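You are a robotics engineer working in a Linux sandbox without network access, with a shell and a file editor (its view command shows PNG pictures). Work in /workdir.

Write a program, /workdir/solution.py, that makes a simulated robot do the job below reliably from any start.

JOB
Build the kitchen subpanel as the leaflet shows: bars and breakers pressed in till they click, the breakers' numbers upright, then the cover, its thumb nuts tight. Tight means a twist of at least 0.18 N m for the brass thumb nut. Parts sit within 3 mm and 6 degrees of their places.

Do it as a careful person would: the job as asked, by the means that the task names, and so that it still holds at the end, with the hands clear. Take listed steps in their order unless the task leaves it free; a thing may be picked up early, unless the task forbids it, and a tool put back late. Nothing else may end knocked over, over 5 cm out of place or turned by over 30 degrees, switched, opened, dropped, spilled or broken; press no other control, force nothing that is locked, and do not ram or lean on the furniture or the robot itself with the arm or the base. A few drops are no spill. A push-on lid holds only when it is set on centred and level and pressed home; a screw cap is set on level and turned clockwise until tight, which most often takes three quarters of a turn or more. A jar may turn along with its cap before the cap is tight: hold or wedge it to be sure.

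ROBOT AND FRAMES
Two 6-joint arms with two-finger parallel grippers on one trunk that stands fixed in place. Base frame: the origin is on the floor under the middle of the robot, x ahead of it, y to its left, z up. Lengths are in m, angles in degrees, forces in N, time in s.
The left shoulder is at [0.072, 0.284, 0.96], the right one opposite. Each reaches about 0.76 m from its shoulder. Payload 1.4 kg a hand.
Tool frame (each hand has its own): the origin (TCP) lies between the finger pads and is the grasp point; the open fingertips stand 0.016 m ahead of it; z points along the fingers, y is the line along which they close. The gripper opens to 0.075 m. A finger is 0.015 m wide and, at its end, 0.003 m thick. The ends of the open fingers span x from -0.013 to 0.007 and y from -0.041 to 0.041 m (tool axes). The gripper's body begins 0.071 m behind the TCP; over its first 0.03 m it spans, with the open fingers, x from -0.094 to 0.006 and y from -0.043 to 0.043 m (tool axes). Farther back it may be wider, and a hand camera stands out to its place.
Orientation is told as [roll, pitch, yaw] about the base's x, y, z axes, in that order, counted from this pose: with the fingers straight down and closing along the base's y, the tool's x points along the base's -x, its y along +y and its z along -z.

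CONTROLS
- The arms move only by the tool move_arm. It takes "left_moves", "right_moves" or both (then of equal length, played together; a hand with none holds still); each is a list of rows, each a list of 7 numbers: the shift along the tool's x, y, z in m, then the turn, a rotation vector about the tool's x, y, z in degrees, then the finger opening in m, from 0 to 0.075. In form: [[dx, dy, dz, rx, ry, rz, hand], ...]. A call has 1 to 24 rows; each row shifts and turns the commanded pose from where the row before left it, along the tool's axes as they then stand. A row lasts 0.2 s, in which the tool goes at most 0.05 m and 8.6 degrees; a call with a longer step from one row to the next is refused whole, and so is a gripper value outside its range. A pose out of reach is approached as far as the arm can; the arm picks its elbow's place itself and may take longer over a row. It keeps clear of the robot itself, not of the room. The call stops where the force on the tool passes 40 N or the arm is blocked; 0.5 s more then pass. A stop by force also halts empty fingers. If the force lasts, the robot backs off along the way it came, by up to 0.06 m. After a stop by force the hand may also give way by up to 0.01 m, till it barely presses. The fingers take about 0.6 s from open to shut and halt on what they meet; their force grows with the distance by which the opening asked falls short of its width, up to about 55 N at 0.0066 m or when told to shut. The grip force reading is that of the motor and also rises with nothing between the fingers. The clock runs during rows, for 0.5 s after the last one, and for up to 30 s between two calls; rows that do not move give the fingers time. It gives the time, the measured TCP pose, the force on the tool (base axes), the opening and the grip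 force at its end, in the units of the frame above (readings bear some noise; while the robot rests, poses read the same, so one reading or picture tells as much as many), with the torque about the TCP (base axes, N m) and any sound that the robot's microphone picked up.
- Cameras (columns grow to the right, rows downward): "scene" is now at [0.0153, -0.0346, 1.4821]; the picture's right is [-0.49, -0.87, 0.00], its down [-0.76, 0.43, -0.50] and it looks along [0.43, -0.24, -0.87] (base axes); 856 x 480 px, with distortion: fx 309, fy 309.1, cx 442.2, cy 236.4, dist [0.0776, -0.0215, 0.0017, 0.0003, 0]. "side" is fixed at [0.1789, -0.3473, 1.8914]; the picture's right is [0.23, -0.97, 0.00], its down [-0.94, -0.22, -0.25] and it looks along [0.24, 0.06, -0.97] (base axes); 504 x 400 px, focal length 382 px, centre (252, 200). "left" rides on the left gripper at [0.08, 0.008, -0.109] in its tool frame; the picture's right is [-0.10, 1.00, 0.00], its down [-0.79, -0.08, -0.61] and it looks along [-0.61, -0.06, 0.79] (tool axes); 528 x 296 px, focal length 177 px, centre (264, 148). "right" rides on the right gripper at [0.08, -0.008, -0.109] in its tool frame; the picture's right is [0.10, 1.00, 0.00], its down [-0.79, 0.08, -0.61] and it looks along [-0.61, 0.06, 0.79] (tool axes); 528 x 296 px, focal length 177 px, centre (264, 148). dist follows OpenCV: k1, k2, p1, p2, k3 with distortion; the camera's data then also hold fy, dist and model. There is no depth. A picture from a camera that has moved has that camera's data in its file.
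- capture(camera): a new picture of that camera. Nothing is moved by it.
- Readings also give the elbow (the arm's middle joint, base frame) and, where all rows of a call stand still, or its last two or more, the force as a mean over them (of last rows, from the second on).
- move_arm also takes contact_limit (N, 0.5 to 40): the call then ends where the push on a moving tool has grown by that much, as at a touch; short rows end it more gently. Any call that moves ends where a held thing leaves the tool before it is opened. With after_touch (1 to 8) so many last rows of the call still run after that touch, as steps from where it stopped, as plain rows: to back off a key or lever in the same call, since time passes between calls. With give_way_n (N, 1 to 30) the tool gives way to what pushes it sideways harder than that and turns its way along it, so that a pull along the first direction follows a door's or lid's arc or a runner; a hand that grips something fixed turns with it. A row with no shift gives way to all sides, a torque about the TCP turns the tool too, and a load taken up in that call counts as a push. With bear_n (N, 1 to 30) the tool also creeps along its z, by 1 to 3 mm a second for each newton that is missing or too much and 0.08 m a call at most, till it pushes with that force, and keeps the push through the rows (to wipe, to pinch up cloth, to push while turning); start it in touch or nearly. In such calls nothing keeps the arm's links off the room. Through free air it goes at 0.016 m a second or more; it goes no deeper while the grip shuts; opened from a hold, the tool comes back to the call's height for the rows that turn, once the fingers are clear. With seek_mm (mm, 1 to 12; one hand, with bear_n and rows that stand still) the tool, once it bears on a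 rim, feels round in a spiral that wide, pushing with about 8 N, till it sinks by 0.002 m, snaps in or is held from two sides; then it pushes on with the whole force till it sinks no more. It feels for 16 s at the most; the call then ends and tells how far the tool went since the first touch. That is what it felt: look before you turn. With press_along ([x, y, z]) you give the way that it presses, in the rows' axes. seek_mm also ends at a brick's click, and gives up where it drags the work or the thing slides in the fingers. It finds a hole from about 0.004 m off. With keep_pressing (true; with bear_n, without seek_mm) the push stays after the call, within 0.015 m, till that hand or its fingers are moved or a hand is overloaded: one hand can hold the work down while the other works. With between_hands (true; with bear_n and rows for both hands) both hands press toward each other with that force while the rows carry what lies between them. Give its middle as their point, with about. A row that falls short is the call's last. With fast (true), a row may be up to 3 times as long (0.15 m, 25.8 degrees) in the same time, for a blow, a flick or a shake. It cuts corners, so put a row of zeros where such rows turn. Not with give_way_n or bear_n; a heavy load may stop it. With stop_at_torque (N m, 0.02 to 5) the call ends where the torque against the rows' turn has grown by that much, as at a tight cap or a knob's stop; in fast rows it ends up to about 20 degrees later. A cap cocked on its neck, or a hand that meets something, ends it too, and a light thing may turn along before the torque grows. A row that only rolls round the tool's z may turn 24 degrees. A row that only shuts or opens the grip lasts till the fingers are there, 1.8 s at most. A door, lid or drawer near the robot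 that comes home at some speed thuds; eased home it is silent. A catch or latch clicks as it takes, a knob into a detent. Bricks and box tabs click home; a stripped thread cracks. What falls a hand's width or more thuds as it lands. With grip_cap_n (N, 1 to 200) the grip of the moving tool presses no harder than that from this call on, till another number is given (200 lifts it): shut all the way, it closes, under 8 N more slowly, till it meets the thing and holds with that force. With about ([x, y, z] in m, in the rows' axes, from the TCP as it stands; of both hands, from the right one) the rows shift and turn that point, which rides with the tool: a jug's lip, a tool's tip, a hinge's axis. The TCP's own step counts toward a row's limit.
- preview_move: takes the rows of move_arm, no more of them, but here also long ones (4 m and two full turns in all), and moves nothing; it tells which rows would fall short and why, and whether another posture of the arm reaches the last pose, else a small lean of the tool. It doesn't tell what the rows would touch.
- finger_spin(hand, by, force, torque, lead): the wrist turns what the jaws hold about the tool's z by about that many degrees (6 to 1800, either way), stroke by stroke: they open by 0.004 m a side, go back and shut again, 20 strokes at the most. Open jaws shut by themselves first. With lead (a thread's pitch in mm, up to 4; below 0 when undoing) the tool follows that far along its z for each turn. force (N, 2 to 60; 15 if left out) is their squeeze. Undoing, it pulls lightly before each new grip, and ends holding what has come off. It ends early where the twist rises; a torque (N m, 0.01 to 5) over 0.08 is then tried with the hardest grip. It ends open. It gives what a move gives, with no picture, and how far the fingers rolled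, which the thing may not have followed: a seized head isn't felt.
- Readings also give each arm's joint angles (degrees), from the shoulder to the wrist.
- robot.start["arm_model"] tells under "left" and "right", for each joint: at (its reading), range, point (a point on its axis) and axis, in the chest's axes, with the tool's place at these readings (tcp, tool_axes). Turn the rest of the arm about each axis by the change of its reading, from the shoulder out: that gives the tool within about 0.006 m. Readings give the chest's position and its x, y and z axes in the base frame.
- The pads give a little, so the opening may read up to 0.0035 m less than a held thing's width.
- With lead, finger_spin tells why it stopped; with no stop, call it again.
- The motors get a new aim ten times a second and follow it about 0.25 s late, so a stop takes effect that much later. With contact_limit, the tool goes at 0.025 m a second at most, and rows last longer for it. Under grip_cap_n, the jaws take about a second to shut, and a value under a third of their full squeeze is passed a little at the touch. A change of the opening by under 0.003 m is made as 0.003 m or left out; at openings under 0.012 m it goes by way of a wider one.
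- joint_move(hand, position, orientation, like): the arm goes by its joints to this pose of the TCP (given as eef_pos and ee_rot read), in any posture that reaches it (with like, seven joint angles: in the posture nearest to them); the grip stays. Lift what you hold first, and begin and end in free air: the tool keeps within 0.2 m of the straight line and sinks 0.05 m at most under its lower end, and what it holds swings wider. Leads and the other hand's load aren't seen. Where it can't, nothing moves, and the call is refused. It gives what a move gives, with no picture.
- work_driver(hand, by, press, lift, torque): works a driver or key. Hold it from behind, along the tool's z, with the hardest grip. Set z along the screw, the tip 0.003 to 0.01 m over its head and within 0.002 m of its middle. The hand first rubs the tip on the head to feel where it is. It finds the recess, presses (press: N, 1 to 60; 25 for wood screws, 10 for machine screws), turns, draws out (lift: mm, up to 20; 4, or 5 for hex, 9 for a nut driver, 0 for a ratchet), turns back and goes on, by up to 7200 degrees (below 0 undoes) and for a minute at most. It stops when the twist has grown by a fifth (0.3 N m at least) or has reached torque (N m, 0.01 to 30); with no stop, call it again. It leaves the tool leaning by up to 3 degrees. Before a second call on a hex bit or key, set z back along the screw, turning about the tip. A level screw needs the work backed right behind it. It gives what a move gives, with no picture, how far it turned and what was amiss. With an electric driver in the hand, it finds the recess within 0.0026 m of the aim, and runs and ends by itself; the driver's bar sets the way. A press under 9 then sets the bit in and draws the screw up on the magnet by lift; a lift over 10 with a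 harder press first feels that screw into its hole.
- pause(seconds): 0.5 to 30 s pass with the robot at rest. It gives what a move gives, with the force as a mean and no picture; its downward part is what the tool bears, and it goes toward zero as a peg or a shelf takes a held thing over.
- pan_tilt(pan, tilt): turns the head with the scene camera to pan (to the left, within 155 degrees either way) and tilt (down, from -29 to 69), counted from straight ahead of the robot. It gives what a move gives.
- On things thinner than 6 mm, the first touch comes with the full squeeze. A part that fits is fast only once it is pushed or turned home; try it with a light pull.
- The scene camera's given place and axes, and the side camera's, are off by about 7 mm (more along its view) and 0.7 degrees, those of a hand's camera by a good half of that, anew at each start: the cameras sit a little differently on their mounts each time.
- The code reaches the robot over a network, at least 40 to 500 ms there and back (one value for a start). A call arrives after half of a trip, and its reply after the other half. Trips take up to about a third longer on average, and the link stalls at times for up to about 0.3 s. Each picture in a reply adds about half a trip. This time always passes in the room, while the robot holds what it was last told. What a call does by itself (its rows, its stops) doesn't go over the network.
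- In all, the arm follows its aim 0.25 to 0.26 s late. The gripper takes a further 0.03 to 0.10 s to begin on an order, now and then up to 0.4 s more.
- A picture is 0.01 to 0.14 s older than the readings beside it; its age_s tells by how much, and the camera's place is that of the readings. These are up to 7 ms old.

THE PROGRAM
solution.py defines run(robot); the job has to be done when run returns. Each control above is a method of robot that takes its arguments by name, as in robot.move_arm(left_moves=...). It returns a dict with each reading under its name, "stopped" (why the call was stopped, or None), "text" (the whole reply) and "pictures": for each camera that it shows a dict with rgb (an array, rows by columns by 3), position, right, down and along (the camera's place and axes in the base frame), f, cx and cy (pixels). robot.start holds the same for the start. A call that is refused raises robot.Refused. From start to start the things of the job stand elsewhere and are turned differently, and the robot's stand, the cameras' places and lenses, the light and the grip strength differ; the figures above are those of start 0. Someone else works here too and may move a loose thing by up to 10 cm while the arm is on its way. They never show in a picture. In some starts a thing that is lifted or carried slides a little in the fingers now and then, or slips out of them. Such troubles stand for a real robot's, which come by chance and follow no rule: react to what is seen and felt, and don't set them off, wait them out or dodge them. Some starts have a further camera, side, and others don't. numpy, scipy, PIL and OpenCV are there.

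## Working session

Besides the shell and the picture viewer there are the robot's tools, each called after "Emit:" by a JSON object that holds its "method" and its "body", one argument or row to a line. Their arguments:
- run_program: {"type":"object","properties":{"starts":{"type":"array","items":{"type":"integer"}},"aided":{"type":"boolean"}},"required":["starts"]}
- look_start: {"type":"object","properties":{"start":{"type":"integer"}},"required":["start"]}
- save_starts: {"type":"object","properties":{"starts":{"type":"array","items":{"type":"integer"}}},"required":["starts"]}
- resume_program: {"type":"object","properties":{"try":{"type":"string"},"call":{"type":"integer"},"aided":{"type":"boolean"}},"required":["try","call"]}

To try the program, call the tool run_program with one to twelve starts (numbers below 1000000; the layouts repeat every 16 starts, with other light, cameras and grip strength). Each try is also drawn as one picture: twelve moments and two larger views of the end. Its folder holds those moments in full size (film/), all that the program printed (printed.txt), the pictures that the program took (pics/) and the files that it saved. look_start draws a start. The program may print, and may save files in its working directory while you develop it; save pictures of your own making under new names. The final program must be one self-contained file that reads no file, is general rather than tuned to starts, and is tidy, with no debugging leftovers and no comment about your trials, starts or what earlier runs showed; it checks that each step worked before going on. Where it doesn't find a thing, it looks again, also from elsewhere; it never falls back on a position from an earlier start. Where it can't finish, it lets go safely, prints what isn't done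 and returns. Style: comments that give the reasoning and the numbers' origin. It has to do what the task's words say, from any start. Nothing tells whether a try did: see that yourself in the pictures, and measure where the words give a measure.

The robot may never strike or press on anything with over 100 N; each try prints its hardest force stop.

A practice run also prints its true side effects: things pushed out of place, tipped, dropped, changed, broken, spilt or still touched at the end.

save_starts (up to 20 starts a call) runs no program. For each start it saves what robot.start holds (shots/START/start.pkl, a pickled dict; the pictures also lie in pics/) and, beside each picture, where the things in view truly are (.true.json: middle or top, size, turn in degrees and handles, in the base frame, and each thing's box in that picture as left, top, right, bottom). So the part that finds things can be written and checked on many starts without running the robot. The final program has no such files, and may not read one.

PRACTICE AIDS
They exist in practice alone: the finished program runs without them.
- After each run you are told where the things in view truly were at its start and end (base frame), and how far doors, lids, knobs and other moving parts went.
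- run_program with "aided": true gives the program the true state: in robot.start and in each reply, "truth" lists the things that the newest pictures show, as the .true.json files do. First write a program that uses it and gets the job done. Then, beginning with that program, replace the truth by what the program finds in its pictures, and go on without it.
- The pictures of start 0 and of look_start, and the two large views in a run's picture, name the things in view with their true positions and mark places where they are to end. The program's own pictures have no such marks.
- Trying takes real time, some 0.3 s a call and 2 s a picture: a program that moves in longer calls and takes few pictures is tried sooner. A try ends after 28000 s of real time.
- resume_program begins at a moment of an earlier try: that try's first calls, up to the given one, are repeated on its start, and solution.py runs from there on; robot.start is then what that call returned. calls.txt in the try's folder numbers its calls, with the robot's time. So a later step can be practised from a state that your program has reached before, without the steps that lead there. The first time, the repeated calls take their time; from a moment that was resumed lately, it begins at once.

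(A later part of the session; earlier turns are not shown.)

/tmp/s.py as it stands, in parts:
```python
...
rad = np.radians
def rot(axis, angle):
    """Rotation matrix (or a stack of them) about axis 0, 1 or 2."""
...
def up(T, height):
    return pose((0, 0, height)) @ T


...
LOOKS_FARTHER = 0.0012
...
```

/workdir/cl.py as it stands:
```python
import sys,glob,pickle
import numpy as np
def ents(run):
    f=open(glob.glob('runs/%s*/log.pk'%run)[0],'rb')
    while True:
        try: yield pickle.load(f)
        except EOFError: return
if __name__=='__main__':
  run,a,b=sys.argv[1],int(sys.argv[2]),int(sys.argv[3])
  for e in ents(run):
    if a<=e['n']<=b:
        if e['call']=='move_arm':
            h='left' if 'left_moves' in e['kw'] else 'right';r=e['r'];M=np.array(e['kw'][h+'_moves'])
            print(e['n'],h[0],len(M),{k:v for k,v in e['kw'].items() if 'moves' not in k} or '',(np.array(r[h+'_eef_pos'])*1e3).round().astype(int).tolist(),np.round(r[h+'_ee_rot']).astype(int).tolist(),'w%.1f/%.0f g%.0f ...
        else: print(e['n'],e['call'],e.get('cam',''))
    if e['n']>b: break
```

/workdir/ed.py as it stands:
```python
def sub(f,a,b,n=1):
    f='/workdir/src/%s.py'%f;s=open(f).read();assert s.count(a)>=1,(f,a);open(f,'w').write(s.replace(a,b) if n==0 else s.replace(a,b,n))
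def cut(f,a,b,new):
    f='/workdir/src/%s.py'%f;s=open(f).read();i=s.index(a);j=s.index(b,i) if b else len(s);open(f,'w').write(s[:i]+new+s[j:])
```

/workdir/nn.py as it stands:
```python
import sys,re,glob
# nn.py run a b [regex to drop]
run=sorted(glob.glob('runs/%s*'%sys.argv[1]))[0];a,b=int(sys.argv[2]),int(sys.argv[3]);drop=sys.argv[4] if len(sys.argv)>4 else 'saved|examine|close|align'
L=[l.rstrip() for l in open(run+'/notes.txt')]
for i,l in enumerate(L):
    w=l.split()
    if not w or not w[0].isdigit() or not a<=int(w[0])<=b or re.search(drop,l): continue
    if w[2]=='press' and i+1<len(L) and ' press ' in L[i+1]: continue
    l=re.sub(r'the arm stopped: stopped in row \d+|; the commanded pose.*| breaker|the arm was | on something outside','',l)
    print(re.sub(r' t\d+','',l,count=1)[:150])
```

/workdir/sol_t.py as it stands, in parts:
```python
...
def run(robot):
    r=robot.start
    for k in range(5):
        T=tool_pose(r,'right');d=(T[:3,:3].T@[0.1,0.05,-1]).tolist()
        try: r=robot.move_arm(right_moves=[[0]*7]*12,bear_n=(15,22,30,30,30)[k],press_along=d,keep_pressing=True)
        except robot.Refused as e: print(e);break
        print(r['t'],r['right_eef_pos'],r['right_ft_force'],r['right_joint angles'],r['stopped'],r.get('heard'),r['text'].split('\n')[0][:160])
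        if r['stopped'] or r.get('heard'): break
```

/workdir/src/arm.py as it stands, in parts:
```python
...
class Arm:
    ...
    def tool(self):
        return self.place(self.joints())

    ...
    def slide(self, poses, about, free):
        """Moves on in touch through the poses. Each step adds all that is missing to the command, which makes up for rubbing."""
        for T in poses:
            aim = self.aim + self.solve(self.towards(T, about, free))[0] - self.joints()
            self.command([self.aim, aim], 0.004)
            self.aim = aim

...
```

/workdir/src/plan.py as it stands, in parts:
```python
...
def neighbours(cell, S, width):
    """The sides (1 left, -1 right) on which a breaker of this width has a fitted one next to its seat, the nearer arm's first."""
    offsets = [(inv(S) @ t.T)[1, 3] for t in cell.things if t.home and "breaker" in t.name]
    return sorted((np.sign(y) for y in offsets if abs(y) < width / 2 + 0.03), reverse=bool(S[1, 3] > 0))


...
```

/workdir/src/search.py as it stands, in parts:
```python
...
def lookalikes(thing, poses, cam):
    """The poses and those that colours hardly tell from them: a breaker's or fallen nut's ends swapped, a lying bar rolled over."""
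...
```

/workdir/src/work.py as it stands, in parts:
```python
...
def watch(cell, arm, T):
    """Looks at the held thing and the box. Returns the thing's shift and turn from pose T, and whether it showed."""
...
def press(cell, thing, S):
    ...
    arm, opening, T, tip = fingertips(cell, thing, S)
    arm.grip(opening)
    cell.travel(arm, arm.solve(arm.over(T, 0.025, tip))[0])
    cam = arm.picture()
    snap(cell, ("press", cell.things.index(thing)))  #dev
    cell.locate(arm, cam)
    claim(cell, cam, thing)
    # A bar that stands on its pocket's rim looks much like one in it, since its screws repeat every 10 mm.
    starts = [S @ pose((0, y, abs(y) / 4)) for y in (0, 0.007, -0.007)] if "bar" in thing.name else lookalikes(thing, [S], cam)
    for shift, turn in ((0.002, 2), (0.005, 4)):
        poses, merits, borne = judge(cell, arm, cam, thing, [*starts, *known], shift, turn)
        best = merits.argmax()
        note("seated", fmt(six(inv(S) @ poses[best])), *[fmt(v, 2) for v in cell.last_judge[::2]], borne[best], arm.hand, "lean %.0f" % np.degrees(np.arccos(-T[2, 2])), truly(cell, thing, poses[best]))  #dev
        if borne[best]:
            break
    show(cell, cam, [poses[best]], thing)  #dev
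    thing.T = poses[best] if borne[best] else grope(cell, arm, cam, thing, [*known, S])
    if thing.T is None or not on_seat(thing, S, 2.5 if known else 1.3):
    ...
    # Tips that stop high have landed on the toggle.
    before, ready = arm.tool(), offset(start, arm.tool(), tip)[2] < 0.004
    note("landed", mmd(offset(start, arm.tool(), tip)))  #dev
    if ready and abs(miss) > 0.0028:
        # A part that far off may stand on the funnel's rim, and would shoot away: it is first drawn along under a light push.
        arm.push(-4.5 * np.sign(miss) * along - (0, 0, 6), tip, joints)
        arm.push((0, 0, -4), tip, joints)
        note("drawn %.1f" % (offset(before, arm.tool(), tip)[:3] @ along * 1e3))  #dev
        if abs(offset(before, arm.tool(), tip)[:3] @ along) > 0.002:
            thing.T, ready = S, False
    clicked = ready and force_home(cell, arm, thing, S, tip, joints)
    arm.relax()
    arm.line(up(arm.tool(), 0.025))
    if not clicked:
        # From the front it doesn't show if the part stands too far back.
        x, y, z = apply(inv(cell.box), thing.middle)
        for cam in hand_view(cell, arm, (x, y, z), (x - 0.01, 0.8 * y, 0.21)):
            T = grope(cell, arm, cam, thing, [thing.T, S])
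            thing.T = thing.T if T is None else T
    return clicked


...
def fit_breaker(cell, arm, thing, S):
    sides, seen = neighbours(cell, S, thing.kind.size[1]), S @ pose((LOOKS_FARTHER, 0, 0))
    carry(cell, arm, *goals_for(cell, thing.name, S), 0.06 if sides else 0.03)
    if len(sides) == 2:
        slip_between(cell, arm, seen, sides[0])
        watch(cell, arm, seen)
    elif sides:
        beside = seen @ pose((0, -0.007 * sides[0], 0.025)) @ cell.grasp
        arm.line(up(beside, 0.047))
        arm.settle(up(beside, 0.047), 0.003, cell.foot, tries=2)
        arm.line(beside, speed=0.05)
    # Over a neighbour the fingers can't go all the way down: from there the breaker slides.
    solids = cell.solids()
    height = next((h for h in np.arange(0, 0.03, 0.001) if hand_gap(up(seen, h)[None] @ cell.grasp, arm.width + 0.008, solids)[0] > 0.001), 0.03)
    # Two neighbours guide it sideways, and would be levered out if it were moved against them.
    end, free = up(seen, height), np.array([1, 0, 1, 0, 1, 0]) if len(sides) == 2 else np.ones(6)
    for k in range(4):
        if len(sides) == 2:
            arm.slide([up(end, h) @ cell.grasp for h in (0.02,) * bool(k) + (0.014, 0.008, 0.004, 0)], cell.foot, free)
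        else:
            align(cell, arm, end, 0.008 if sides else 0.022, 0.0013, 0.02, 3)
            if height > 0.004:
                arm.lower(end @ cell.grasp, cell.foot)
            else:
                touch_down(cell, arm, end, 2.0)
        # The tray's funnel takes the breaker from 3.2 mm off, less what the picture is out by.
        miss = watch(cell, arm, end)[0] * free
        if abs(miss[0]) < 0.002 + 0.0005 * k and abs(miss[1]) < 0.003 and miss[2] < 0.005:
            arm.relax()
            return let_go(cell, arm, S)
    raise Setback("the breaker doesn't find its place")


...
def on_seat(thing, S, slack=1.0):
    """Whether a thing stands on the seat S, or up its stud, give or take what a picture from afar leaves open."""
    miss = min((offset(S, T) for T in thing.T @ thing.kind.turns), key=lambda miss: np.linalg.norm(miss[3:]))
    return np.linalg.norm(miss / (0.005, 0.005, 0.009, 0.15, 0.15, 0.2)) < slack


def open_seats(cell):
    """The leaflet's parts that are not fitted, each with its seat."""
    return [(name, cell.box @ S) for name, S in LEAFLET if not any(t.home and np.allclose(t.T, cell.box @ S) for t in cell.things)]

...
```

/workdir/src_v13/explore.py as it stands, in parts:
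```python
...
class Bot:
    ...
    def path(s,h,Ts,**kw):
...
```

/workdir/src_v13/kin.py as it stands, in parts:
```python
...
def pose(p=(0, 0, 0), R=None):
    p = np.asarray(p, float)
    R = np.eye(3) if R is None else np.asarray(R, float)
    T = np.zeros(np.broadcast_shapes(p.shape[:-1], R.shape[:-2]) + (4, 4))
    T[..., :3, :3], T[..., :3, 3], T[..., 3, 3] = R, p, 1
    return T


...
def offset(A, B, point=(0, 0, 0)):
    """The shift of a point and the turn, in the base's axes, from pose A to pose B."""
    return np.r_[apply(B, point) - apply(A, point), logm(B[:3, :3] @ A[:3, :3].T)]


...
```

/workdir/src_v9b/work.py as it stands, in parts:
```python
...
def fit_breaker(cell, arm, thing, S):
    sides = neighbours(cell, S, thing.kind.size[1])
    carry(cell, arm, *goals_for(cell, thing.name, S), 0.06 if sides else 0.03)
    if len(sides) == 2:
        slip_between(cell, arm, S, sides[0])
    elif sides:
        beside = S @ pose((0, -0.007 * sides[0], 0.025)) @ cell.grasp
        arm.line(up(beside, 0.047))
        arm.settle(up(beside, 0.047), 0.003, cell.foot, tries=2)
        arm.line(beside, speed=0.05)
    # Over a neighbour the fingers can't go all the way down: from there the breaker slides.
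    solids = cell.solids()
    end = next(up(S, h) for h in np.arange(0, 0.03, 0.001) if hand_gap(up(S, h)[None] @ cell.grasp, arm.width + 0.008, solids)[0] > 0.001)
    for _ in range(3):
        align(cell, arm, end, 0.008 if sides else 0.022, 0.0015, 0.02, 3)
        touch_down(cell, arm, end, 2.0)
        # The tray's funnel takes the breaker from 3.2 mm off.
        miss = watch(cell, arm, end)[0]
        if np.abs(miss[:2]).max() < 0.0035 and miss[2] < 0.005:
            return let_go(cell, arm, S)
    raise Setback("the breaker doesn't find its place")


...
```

```bash
cd /workdir && cat > e54.py <<'E'
from ed import *
cut('work','''    if not clicked:
        # From the front''','''    return clicked
''','')
sub('work','''    starts = [S @ pose((0, y, abs(y) / 4)) for y in (0, 0.007, -0.007)] if "bar" in thing.name else lookalikes(thing, [S], cam)
''','''    # So does a breaker that has jumped one end onto the tray's rim, since its top stays where it was.
    if "bar" in thing.name:
        starts = [S @ pose((0, y, abs(y) / 4)) for y in (0, 0.007, -0.007)]
    else:
        starts = [*lookalikes(thing, [S], cam), *[S @ pose((0.015 * s, 0, 0.0035), rot(1, -rad(8) * s)) for s in (1, -1)]]
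''')
sub('work','''        if abs(offset(before, arm.tool(), tip)[:3] @ along) > 0.002:
            thing.T, ready = S, False''','''        if abs(offset(before, arm.tool(), tip)[:3] @ along) > 0.002 or abs(miss) > 0.011:
            thing.T, ready = S, False''')
sub('work','''    """Whether a thing stands on the seat S, or up its stud, give or take what a picture from afar leaves open."""
    miss = min((offset(S, T) for T in thing.T @ thing.kind.turns), key=lambda miss: np.linalg.norm(miss[3:]))
    return np.linalg.norm(miss / (0.005, 0.005, 0.009, 0.15, 0.15, 0.2)) < slack''','''    """Whether a thing stands on the seat S, or up its stud, give or take what a picture from afar leaves open.

    A bar or breaker may be off along its length, with one end on the rim: from there it can be drawn in."""
    miss = min((offset(S, T) for T in thing.T @ thing.kind.turns), key=lambda miss: np.linalg.norm(miss[3:]))
    allowed, long = np.array([0.005, 0.005, 0.009, 0.15, 0.15, 0.2]), thing.kind.size[:2].argmax()
    if thing.name.endswith(("bar", "breaker")):
        allowed[[long, 4 - long]] = 0.028, 0.28
    return np.linalg.norm(miss / allowed) < slack''')
sub('work','''    sides, seen = neighbours(cell, S, thing.kind.size[1]), S @ pose((LOOKS_FARTHER, 0, 0))
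''','''    sides = neighbours(cell, S, thing.kind.size[1])
    # Two neighbours that look farther as well take up half of that error.
    seen = S @ pose((LOOKS_FARTHER / max(len(sides), 1), 0, 0))
''')
sub('work','''    for k in range(4):
        if len(sides) == 2:
            arm.slide([up(end, h) @ cell.grasp for h in (0.02,) * bool(k) + (0.014, 0.008, 0.004, 0)], cell.foot, free)''','''    for k in range(5):
        if len(sides) == 2:
            arm.slide([up(end, h) @ cell.grasp for h in (0.02,) * bool(k) + (0.014, 0.008, 0.004, 0.001, 0)], cell.foot, free)''')
sub('work','''        # The tray's funnel takes the breaker from 3.2 mm off, less what the picture is out by.
        miss = watch(cell, arm, end)[0] * free
        if abs(miss[0]) < 0.002 + 0.0005 * k and abs(miss[1]) < 0.003 and miss[2] < 0.005:''','''        # The tray's funnel takes the breaker from 3.2 mm off, less what the picture is out by, and less if it has far to fall.
        miss = watch(cell, arm, end)[0] * free
        if abs(miss[0]) < 0.0022 - 0.06 * (height + miss[2]) + 0.0005 * k and abs(miss[1]) < 0.003 and miss[2] < 0.004 + 0.0005 * k:''')
E
python e54.py; python ev.py 045_start116 1150 1500 | cut -c1-900; python nn.py 045_start116 1340 1460 'saved|watch|down|close' | cut -c1-160 | head -40
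```

```text
045_start116 dx4 1309:turned2180 True 1312:THUry35/35U dx2 1356:!stopped in row 4 (right hand): t 1385:!stopped in row 21 (right hand):  1430:!stopped in row 4 (right hand): t 1476:turned2205 True 1479:THUly0/0U 

1348 felt (0, 0) -8.2 -7.8 elev 87
1355 nut height [0.2 -0.0 6.1] 0.90 1540 0.81 T[-0.0 0.0 5.5]
1356 SETBACK thumb nut stopped in row 4 (right hand): the force on the tool passed its limit at 40 N (the readings are from after the stop)
1361 nut height [0.1 0.0 6.2] 0.90 1574 0.83 T[-0.0 0.0 5.5]
1364 stroke 25 False w 25.0 f 25 tz -0.04 [10.5 -4.2 4.3 0.6 2.0 -0.6] None
1368 stroke 25 False w 24.5 f 25 tz 0.08 [2.6 -4.0 -3.2 1.0 0.7 -1.1] None
1372 stroke 25 True w 24.8 f 25 tz -0.03 [11.4 -6.0 3.6 -2.4 2.6 -4.7] None
1376 stroke 200 False w 25.0 f 52 tz 0.06 [7.5 4.9 1.8 -1.6 1.7 -0.2] None
1380 stroke 25 False w 25.4 f 25 tz 0.07 [13.1 -3.8 3.3 1.4 1.9 -0.8] None
1384 stroke 25 False w 0.0 f 29 tz 0.02 [24.4 -5.5 -7.0 0.8 4.2 -4.3] None
1385 SETBACK thumb nut stopped in row 21 (right hand): the held thing left the tool
1390 nut height [0.1 0.0 4.7] 0.89 1565 0.82 T[-0.0 0.0 4.5]
1393 stroke 25 False w 25.0 f 26 tz 0.04 [6.7 -4.1 2.6 0.4 1.1 -0.3] None
1397 stroke 25 False w 24.5 f 25 tz 0.08 [1.1 -3.8 1.1 0.5 0.8 -0.2] None
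1401 stroke 25 False w 24.5 f 25 tz 0.08 [5.3 -3.9 0.3 0.7 1.1 -0.3] None
1405 stroke 25 False w 23.8 f 22 tz 0.07 [14.7 -5.2 -1.5 0.7 2.4 -2.2] None
1409 stroke 25 True w 25.0 f 26 tz -0.09 [5.7 -4.8 5.0 -1.5 1.3 -2.7] None
1413 stroke 200 False w 24.5 f 54 tz 0.05 [6.9 3.9 3.0 -1.4 1.7 -0.2] None
1417 stroke 25 True w 24.7 f 26 tz -0.05 [9.0 -8.0 1.9 -9.1 2.6 -12.4] None
1421 stroke 200 False w 24.8 f 53 tz 0.07 [6.8 3.3 2.3 -1.0 1.3 0.1] None
1425 stroke 25 False w 24.7 f 27 tz 0.08 [7.7 -4.0 0.0 0.7 1.4 -0.5] None
1429 stroke 25 False w 0.0 f 41 tz -0.05 [-6.6 -29.0 19.0 -61.1 4.2 -77.9] None
1430 SETBACK thumb nut stopped in row 4 (right hand): the held thing left the tool
1435 nut height [0.0 -0.0 -0.5] 0.13 1622 0.17 T[-0.0 0.0 2.5]
1438 stroke 25 True w 24.7 f 26 tz -0.06 [-1.6 -8.0 10.1 -51.2 -0.4 -61.5] None
1442 stroke 200 False w 24.3 f 53 tz 0.04 [-2.1 -0.9 -0.8 -0.3 0.1 -0.4] None
1446 stroke 25 False w 24.5 f 25 tz 0.08 [-3.7 -0.3 -0.5 0.2 -0.1 -0.3] None
1450 stroke 25 False w 24.7 f 25 tz 0.07 [0.9 -0.7 1.7 -0.1 -0.0 -0.4] None
1454 stroke 25 False w 24.8 f 26 tz 0.07 [-1.7 -0.5 -0.1 -0.2 0.1 -0.3] None
1458 stroke 25 False w 25.0 f 26 tz 0.04 [-2.7 -0.5 -0.5 -0.2 -0.0 -0.2] None
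```

```bash
cd /workdir && python cl.py 045_start116 1352 1385 | cut -c1-140 | grep -v " 1  \[" ; python cl.py 045_start116 1431 1443 | cut -c1-140| grep -v " 1  \["; python - <<'E'
import sys
sys.path[:0]=['.','src']
from cl import ents
import numpy as np
for e in ents('045_start116'):
    if e['n'] in (1354,1356,1362,1364,1365,1382,1384,1436,1438,1446): print(e['n'],e['r']['right_joint angles'])
    if e['n']>1446: break
E
```

```text
1353 r 24  [621, -206, 864] [2, -40, 66] w43.7/44 g0 F [-2, 1, 0]  
1355 capture right
1356 r 5  [608, -197, 822] [5, -39, 70] w43.7/44 g0 F [-3, -2, -5]  row 4 (right hand): the force on the tool passed its limit 
1358 r 4  [624, -197, 910] [-7, -41, 77] w43.7/44 g0 F [11, 0, 2]  
1360 r 2  [634, -205, 875] [-4, -40, 71] w43.7/44 g0 F [5, 0, 2]  
1361 capture right
1362 r 5  [634, -187, 817] [-2, -40, 70] w43.7/44 g0 F [11, 0, 1]  
1363 r 1 {'grip_cap_n': 25} [633, -186, 817] [-2, -41, 70] w25.2/0 g26 F [-6, 0, 0]  
1364 r 20 {'stop_at_torque': 0.2} [630, -167, 821] [5, -40, -50] w25.0/0 g25 F [2, 1, -2]  
1365 r 1 {'grip_cap_n': 200} [634, -169, 828] [6, -42, -50] w43.9/44 g0 F [-2, -2, -1]  
1366 r 17  [640, -188, 837] [-5, -42, 72] w43.9/44 g0 F [-13, 0, 0]  
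1367 r 1 {'grip_cap_n': 25} [634, -187, 831] [-2, -41, 70] w24.5/0 g25 F [-10, 1, 0]  
1368 r 21 {'stop_at_torque': 0.2} [630, -168, 832] [5, -42, -49] w24.5/0 g25 F [-5, -2, 0]  
1369 r 1 {'grip_cap_n': 200} [632, -168, 830] [5, -42, -49] w44.5/44 g0 F [-6, -3, 0]  
1370 r 17  [646, -188, 839] [-6, -42, 72] w44.5/44 g1 F [-12, 1, 1]  
1371 r 1 {'grip_cap_n': 25} [634, -190, 819] [-1, -40, 69] w25.0/0 g26 F [-11, 0, 0]  
1372 r 21 {'stop_at_torque': 0.2} [627, -168, 821] [5, -40, -44] w24.8/0 g25 F [6, 2, 2]  row 20 (right hand): the torque grew by the amount
1373 r 1 {'grip_cap_n': 200} [627, -169, 820] [4, -40, -44] w43.7/44 g0 F [5, 2, 1]  
1374 r 16  [643, -188, 837] [-6, -42, 73] w43.7/44 g0 F [-3, 0, 0]  
1375 r 1 {'grip_cap_n': 200} [633, -188, 822] [-2, -41, 70] w25.0/0 g53 F [-7, -1, 0]  
1376 r 17 {'stop_at_torque': 0.3} [628, -182, 826] [-1, -41, 45] w25.0/0 g52 F [4, 0, 0]  
1377 r 1 {'grip_cap_n': 200} [627, -182, 826] [0, -41, 44] w43.9/44 g0 F [4, 0, 0]  
1378 r 5  [644, -189, 839] [-6, -42, 73] w43.9/44 g1 F [0, 1, 2]  
1379 r 1 {'grip_cap_n': 25} [635, -190, 820] [-1, -40, 70] w25.4/0 g26 F [9, 0, 2]  
1380 r 21 {'stop_at_torque': 0.2} [628, -165, 819] [4, -40, -49] w25.4/0 g25 F [-11, -5, 1]  
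1381 r 1 {'grip_cap_n': 200} [627, -166, 819] [4, -40, -49] w44.3/44 g0 F [-7, -3, 1]  
1382 r 17  [639, -194, 836] [-4, -41, 70] w44.3/44 g0 F [-11, -1, 4]  
1383 r 1 {'grip_cap_n': 25} [630, -195, 817] [0, -40, 68] w23.2/0 g23 F [-4, -1, 2]  
1384 r 21 {'stop_at_torque': 0.2} [616, -155, 819] [2, -38, -45] w0.0/0 g29 F [2, 2, 1]  row 21 (right hand): the held thing left the tool; 
1385 r 1 {'grip_cap_n': 200} [610, -163, 821] [-2, -39, -42] w43.7/44 g0 F [8, 4, 2]  
1432 r 4  [635, -214, 858] [-4, -38, 54] w44.5/44 g0 F [-2, 0, -1]  
1434 r 3  [632, -204, 874] [-4, -42, 72] w44.5/44 g0 F [-2, 1, 1]  
1435 capture right
1436 r 5  [627, -184, 816] [-2, -41, 70] w44.5/44 g0 F [11, -1, 1]  
1437 r 1 {'grip_cap_n': 25} [630, -185, 817] [-4, -41, 70] w24.7/0 g26 F [-1, 0, 0]  
1438 r 19 {'stop_at_torque': 0.2} [626, -181, 822] [-2, -44, 34] w24.7/0 g26 F [-5, 0, -2]  row 7 (right hand): the torque grew by the amoun
1439 r 1 {'grip_cap_n': 200} [626, -181, 823] [-2, -44, 35] w43.7/44 g0 F [-3, 0, -1]  
1440 r 6  [626, -187, 821] [-3, -41, 71] w43.7/44 g0 F [-10, 0, 0]  
1441 r 1 {'grip_cap_n': 200} [631, -187, 825] [-4, -41, 72] w24.3/0 g52 F [0, 0, 1]  
1442 r 17 {'stop_at_torque': 0.3} [627, -181, 829] [-2, -43, 45] w24.3/0 g53 F [6, -1, 0]  
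1443 r 1 {'grip_cap_n': 200} [627, -181, 829] [-2, -43, 45] w44.3/44 g0 F [6, 0, -2]  
1354 [2.7, 66.9, 0.0, 30.7, 63.7, 53.0, -64.9]
1356 [3.6, 72.0, 0.0, 29.7, 66.0, 52.8, -63.9]
1362 [4.7, 68.5, 0.0, 38.9, 50.9, 55.0, -57.3]
1364 [19.3, 66.0, 0.0, 43.1, 48.3, 124.6, 59.9]
1365 [19.5, 65.9, 0.0, 42.3, 48.1, 126.2, 60.0]
1382 [4.2, 66.7, 0.0, 38.4, 51.4, 55.5, -57.3]
1384 [20.6, 66.1, 0.0, 42.3, 51.5, 123.3, 58.6]
1436 [5.0, 64.4, 0.0, 47.6, 45.2, 54.5, -56.7]
1438 [8.7, 49.5, 0.0, 78.6, 10.4, 74.0, -18.9]
1446 [19.6, 63.1, 0.0, 47.9, 44.6, 126.1, 59.9]
```

```bash
cd /workdir; ls; cat cfg.json; wc -l src/*.py; cat mock.py
```

```text
__pycache__
ba0.py
barrel.py
boxfits.pkl
boxfits2.pkl
boxfits3.pkl
brel.py
brkviews.pkl
build.py
cfg.json
cl.py
data
dev.py
drs.py
e42.py
e43.py
e44.py
e45.py
e46.py
e47.py
e48.py
e49.py
e50.py
e51.py
e52.py
e53.py
e54.py
ed.py
ev.py
exs.py
fin.py
fitbox.py
fitbrk.py
h1.npy
h2.npy
heard.py
heldset.py
lab9.py
mkclose.py
mkdata.py
mkheld.py
mkheld2.py
mkheld3.py
mkheld4.py
mkw.py
mm.py
mock.py
mont.py
mounts.pkl
mx.py
nn.py
nuterr.py
nuts.py
o1
o1.txt
o2
o2.txt
pics
pl.py
pops.py
prs.py
prstat.py
q1.py
q2.py
q3.py
runs
seatst.py
shots
slips.py
sol_drag.py
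sol_main.py
sol_nut.py
sol_nut2.py
sol_press.py
sol_t.py
solution.py
spr.py
src
src_v1
src_v10
src_v11
src_v12
src_v13
src_v2
src_v3
src_v4
src_v5
src_v6
src_v7
src_v8
src_v9
src_v9b
st.py
st2.py
start0
stops.py
t1.py
t2.py
t3.py
t4.py
t5.py
t6.py
t7.py
t8.py
t_kin.py
task.py
task2.py
task3.py
tclose.py
tcov.py
tdet.py
tdet8.py
tex.py
tfar.py
tft.py
theld.py
theld4.py
tin.py
top.py
tplan.py
tplan2.py
tpress.py
tr.py
tres.py
tri.pkl
trk.py
tw.py
tw2.py
up.py
v
vdet.py
zoom.py
{"seats":[0,1,2,3,4,5,6,7,8,9,10,11,12,13,14,15,16],"stop":2,"minutes":110}
   262 src/arm.py
    45 src/cam.py
   155 src/cell.py
   158 src/colours.py
    65 src/devlog.py
   151 src/edges.py
    69 src/explore.py
    91 src/grips.py
    59 src/hand.py
   116 src/kin.py
    64 src/lab.py
    51 src/parts.py
   406 src/plan.py
   143 src/room.py
   349 src/search.py
   126 src/shapes.py
    20 src/tap.py
   812 src/work.py
  3142 total
"""Kinematic mock: exercises the motion code (no contact, no vision)."""
from tplan import *
import traceback,types
M={k:sys.modules[k] for k in ('arm','cell','search','plan','work','devlog')}
def patch(name,f):
    for m in M.values():
        if hasattr(m,name): setattr(m,name,f)
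class Mock:
    class Refused(Exception): pass
    def __init__(s,C):
        s.C=C;s.q={a.hand:a.read.copy() for a in C.arms};s.cmd={h:q.copy() for h,q in s.q.items()};s.w={h:.075 for h in s.q};s.t=0;s.n=0;s.start=s.reply();s.heard=None
    def reply(s):
        r=dict(t=s.t,stopped=None)
        for h in s.q: r.update({'q'+h:s.q[h].copy(),h+'_gripper_width':s.w[h],h+'_ft_force':[0,0,0],h+'_gripper_force':0,h+'_torque':[0,0,0]})
        return r
    def move_arm(s,left_moves=None,right_moves=None,**o):
        h='left' if left_moves else 'right';rows=left_moves or right_moves;s.n+=1;assert 1<=len(rows)<=24
        T=forward(h,s.cmd[h]);stop=None
        for r in rows:
            assert np.linalg.norm(r[:3])<=.05 and np.linalg.norm(r[3:6])<=8.6 and 0<=r[6]<=.075,r
            T=T@pose(r[:3],expm(rad(np.array(r[3:6]))));s.cmd[h]=inverse(h,T)[0];b=friction(s.q[h]);s.q[h]=np.clip(s.q[h],s.cmd[h]-b,s.cmd[h]+b);s.t+=.2
        w=rows[-1][6]
        if w==0 and s.w[h]>0.03*0 and s.want: w=s.want-.001
        s.w[h]=w;s.t+=.7
        if o.get('stop_at_torque') and np.random.rand()<.2: stop='torque'
        return dict(s.reply(),stopped=stop,heard=s.__dict__.pop('heard',None))
V=os.environ.get('V')
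def note_(*a,**k):
    if a[0] in('SETBACK','CRASH','NO MOVE','rake','drag','MEND') or V: print('  ',R.n,*a,flush=True)
patch('note',note_);patch('reading',lambda r,h:r['q'+h])
for n in('snap','save','show'): patch(n,lambda *a,**k:None)
patch('truly',lambda *a:'')
patch('look_closely',lambda *a:True);patch('examine',lambda *a:True);patch('refit_held',lambda *a:1.);patch('claim',lambda *a:None)
patch('judge',lambda cell,arm,cam,t,poses,*a:(np.array(poses),-np.arange(len(poses)),np.ones(len(poses),bool)))
Arm.picture=lambda s:types.SimpleNamespace(T=s.tool()@s.mount);Cell.locate=lambda *a:None
patch('hand_view',lambda *a:[]);patch('survey',lambda *a:None);patch('nut_height',lambda *a:0.)
def again(cell,arm,t,c):
    T=t.T if t.T is not None else t.lastT;t.T=T
    if not t.resting: t.T=pose((*T[:2,3],BENCH))@t.kind.rests[t.kind.rest(T)]
patch('look_again',again)
Thing.__setattr__=lambda s,k,v:(s.__dict__.__setitem__(k,v),k=='T' and v is not None and s.__dict__.__setitem__('lastT',v))[0]
def wrap(name,pre):
    f=getattr(work,name)
    def g(*a,**k): pre(*a,**k);return f(*a,**k)
    patch(name,g)
wrap('take',lambda c,a,t,g:setattr(R,'want',t.kind.widths[g]));wrap('drag',lambda *a:setattr(R,'want',0));wrap('stroke',lambda *a:setattr(R,'want',.025));wrap('force_home',lambda *a:setattr(R,'heard','snap'))
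def lenient(f):
    def g(cell,arm,thing,S):
        try: f(cell,arm,thing,S)
        except Setback as e:
            if "doesn't find" not in str(e) and 'between' not in str(e): raise
            let_go(cell,arm,S)
    return g
for k,(f,g) in list(METHODS.items()): METHODS[k]=lenient(f),(lambda *a:True) if k=='cover' else g
lo,hi=map(int,sys.argv[1].split(':'))
for s in sys.argv[2:]:
    C=load(s);R=Mock(C);R.want=0;C.robot=Listener(R);C.last_locate=(0,0,0,0,0);C.last_judge=(0,0,0);t0=time.time();C.slid=False
    for t in C.things: t.pressed=t.turned=0
    for a in C.arms: a.robot=C.robot;a.wound=np.zeros(6);a.aim=a.read.copy();a.take(R.start);a.load=0
    for k,(name,S) in enumerate(LEAFLET[:hi]):
        if k<lo:
            t=next(t for t in C.things if t.name==name and not t.home);t.T,t.home=C.box@S,True;C.robot.latched=len(C.clicked)
        elif not install(C,name,C.box@S): print('  FAILED',k,name)
    stand_down(C);print(s,'calls',R.n,'t %.0f cpu %.0f'%(R.t,time.time()-t0),flush=True)
```

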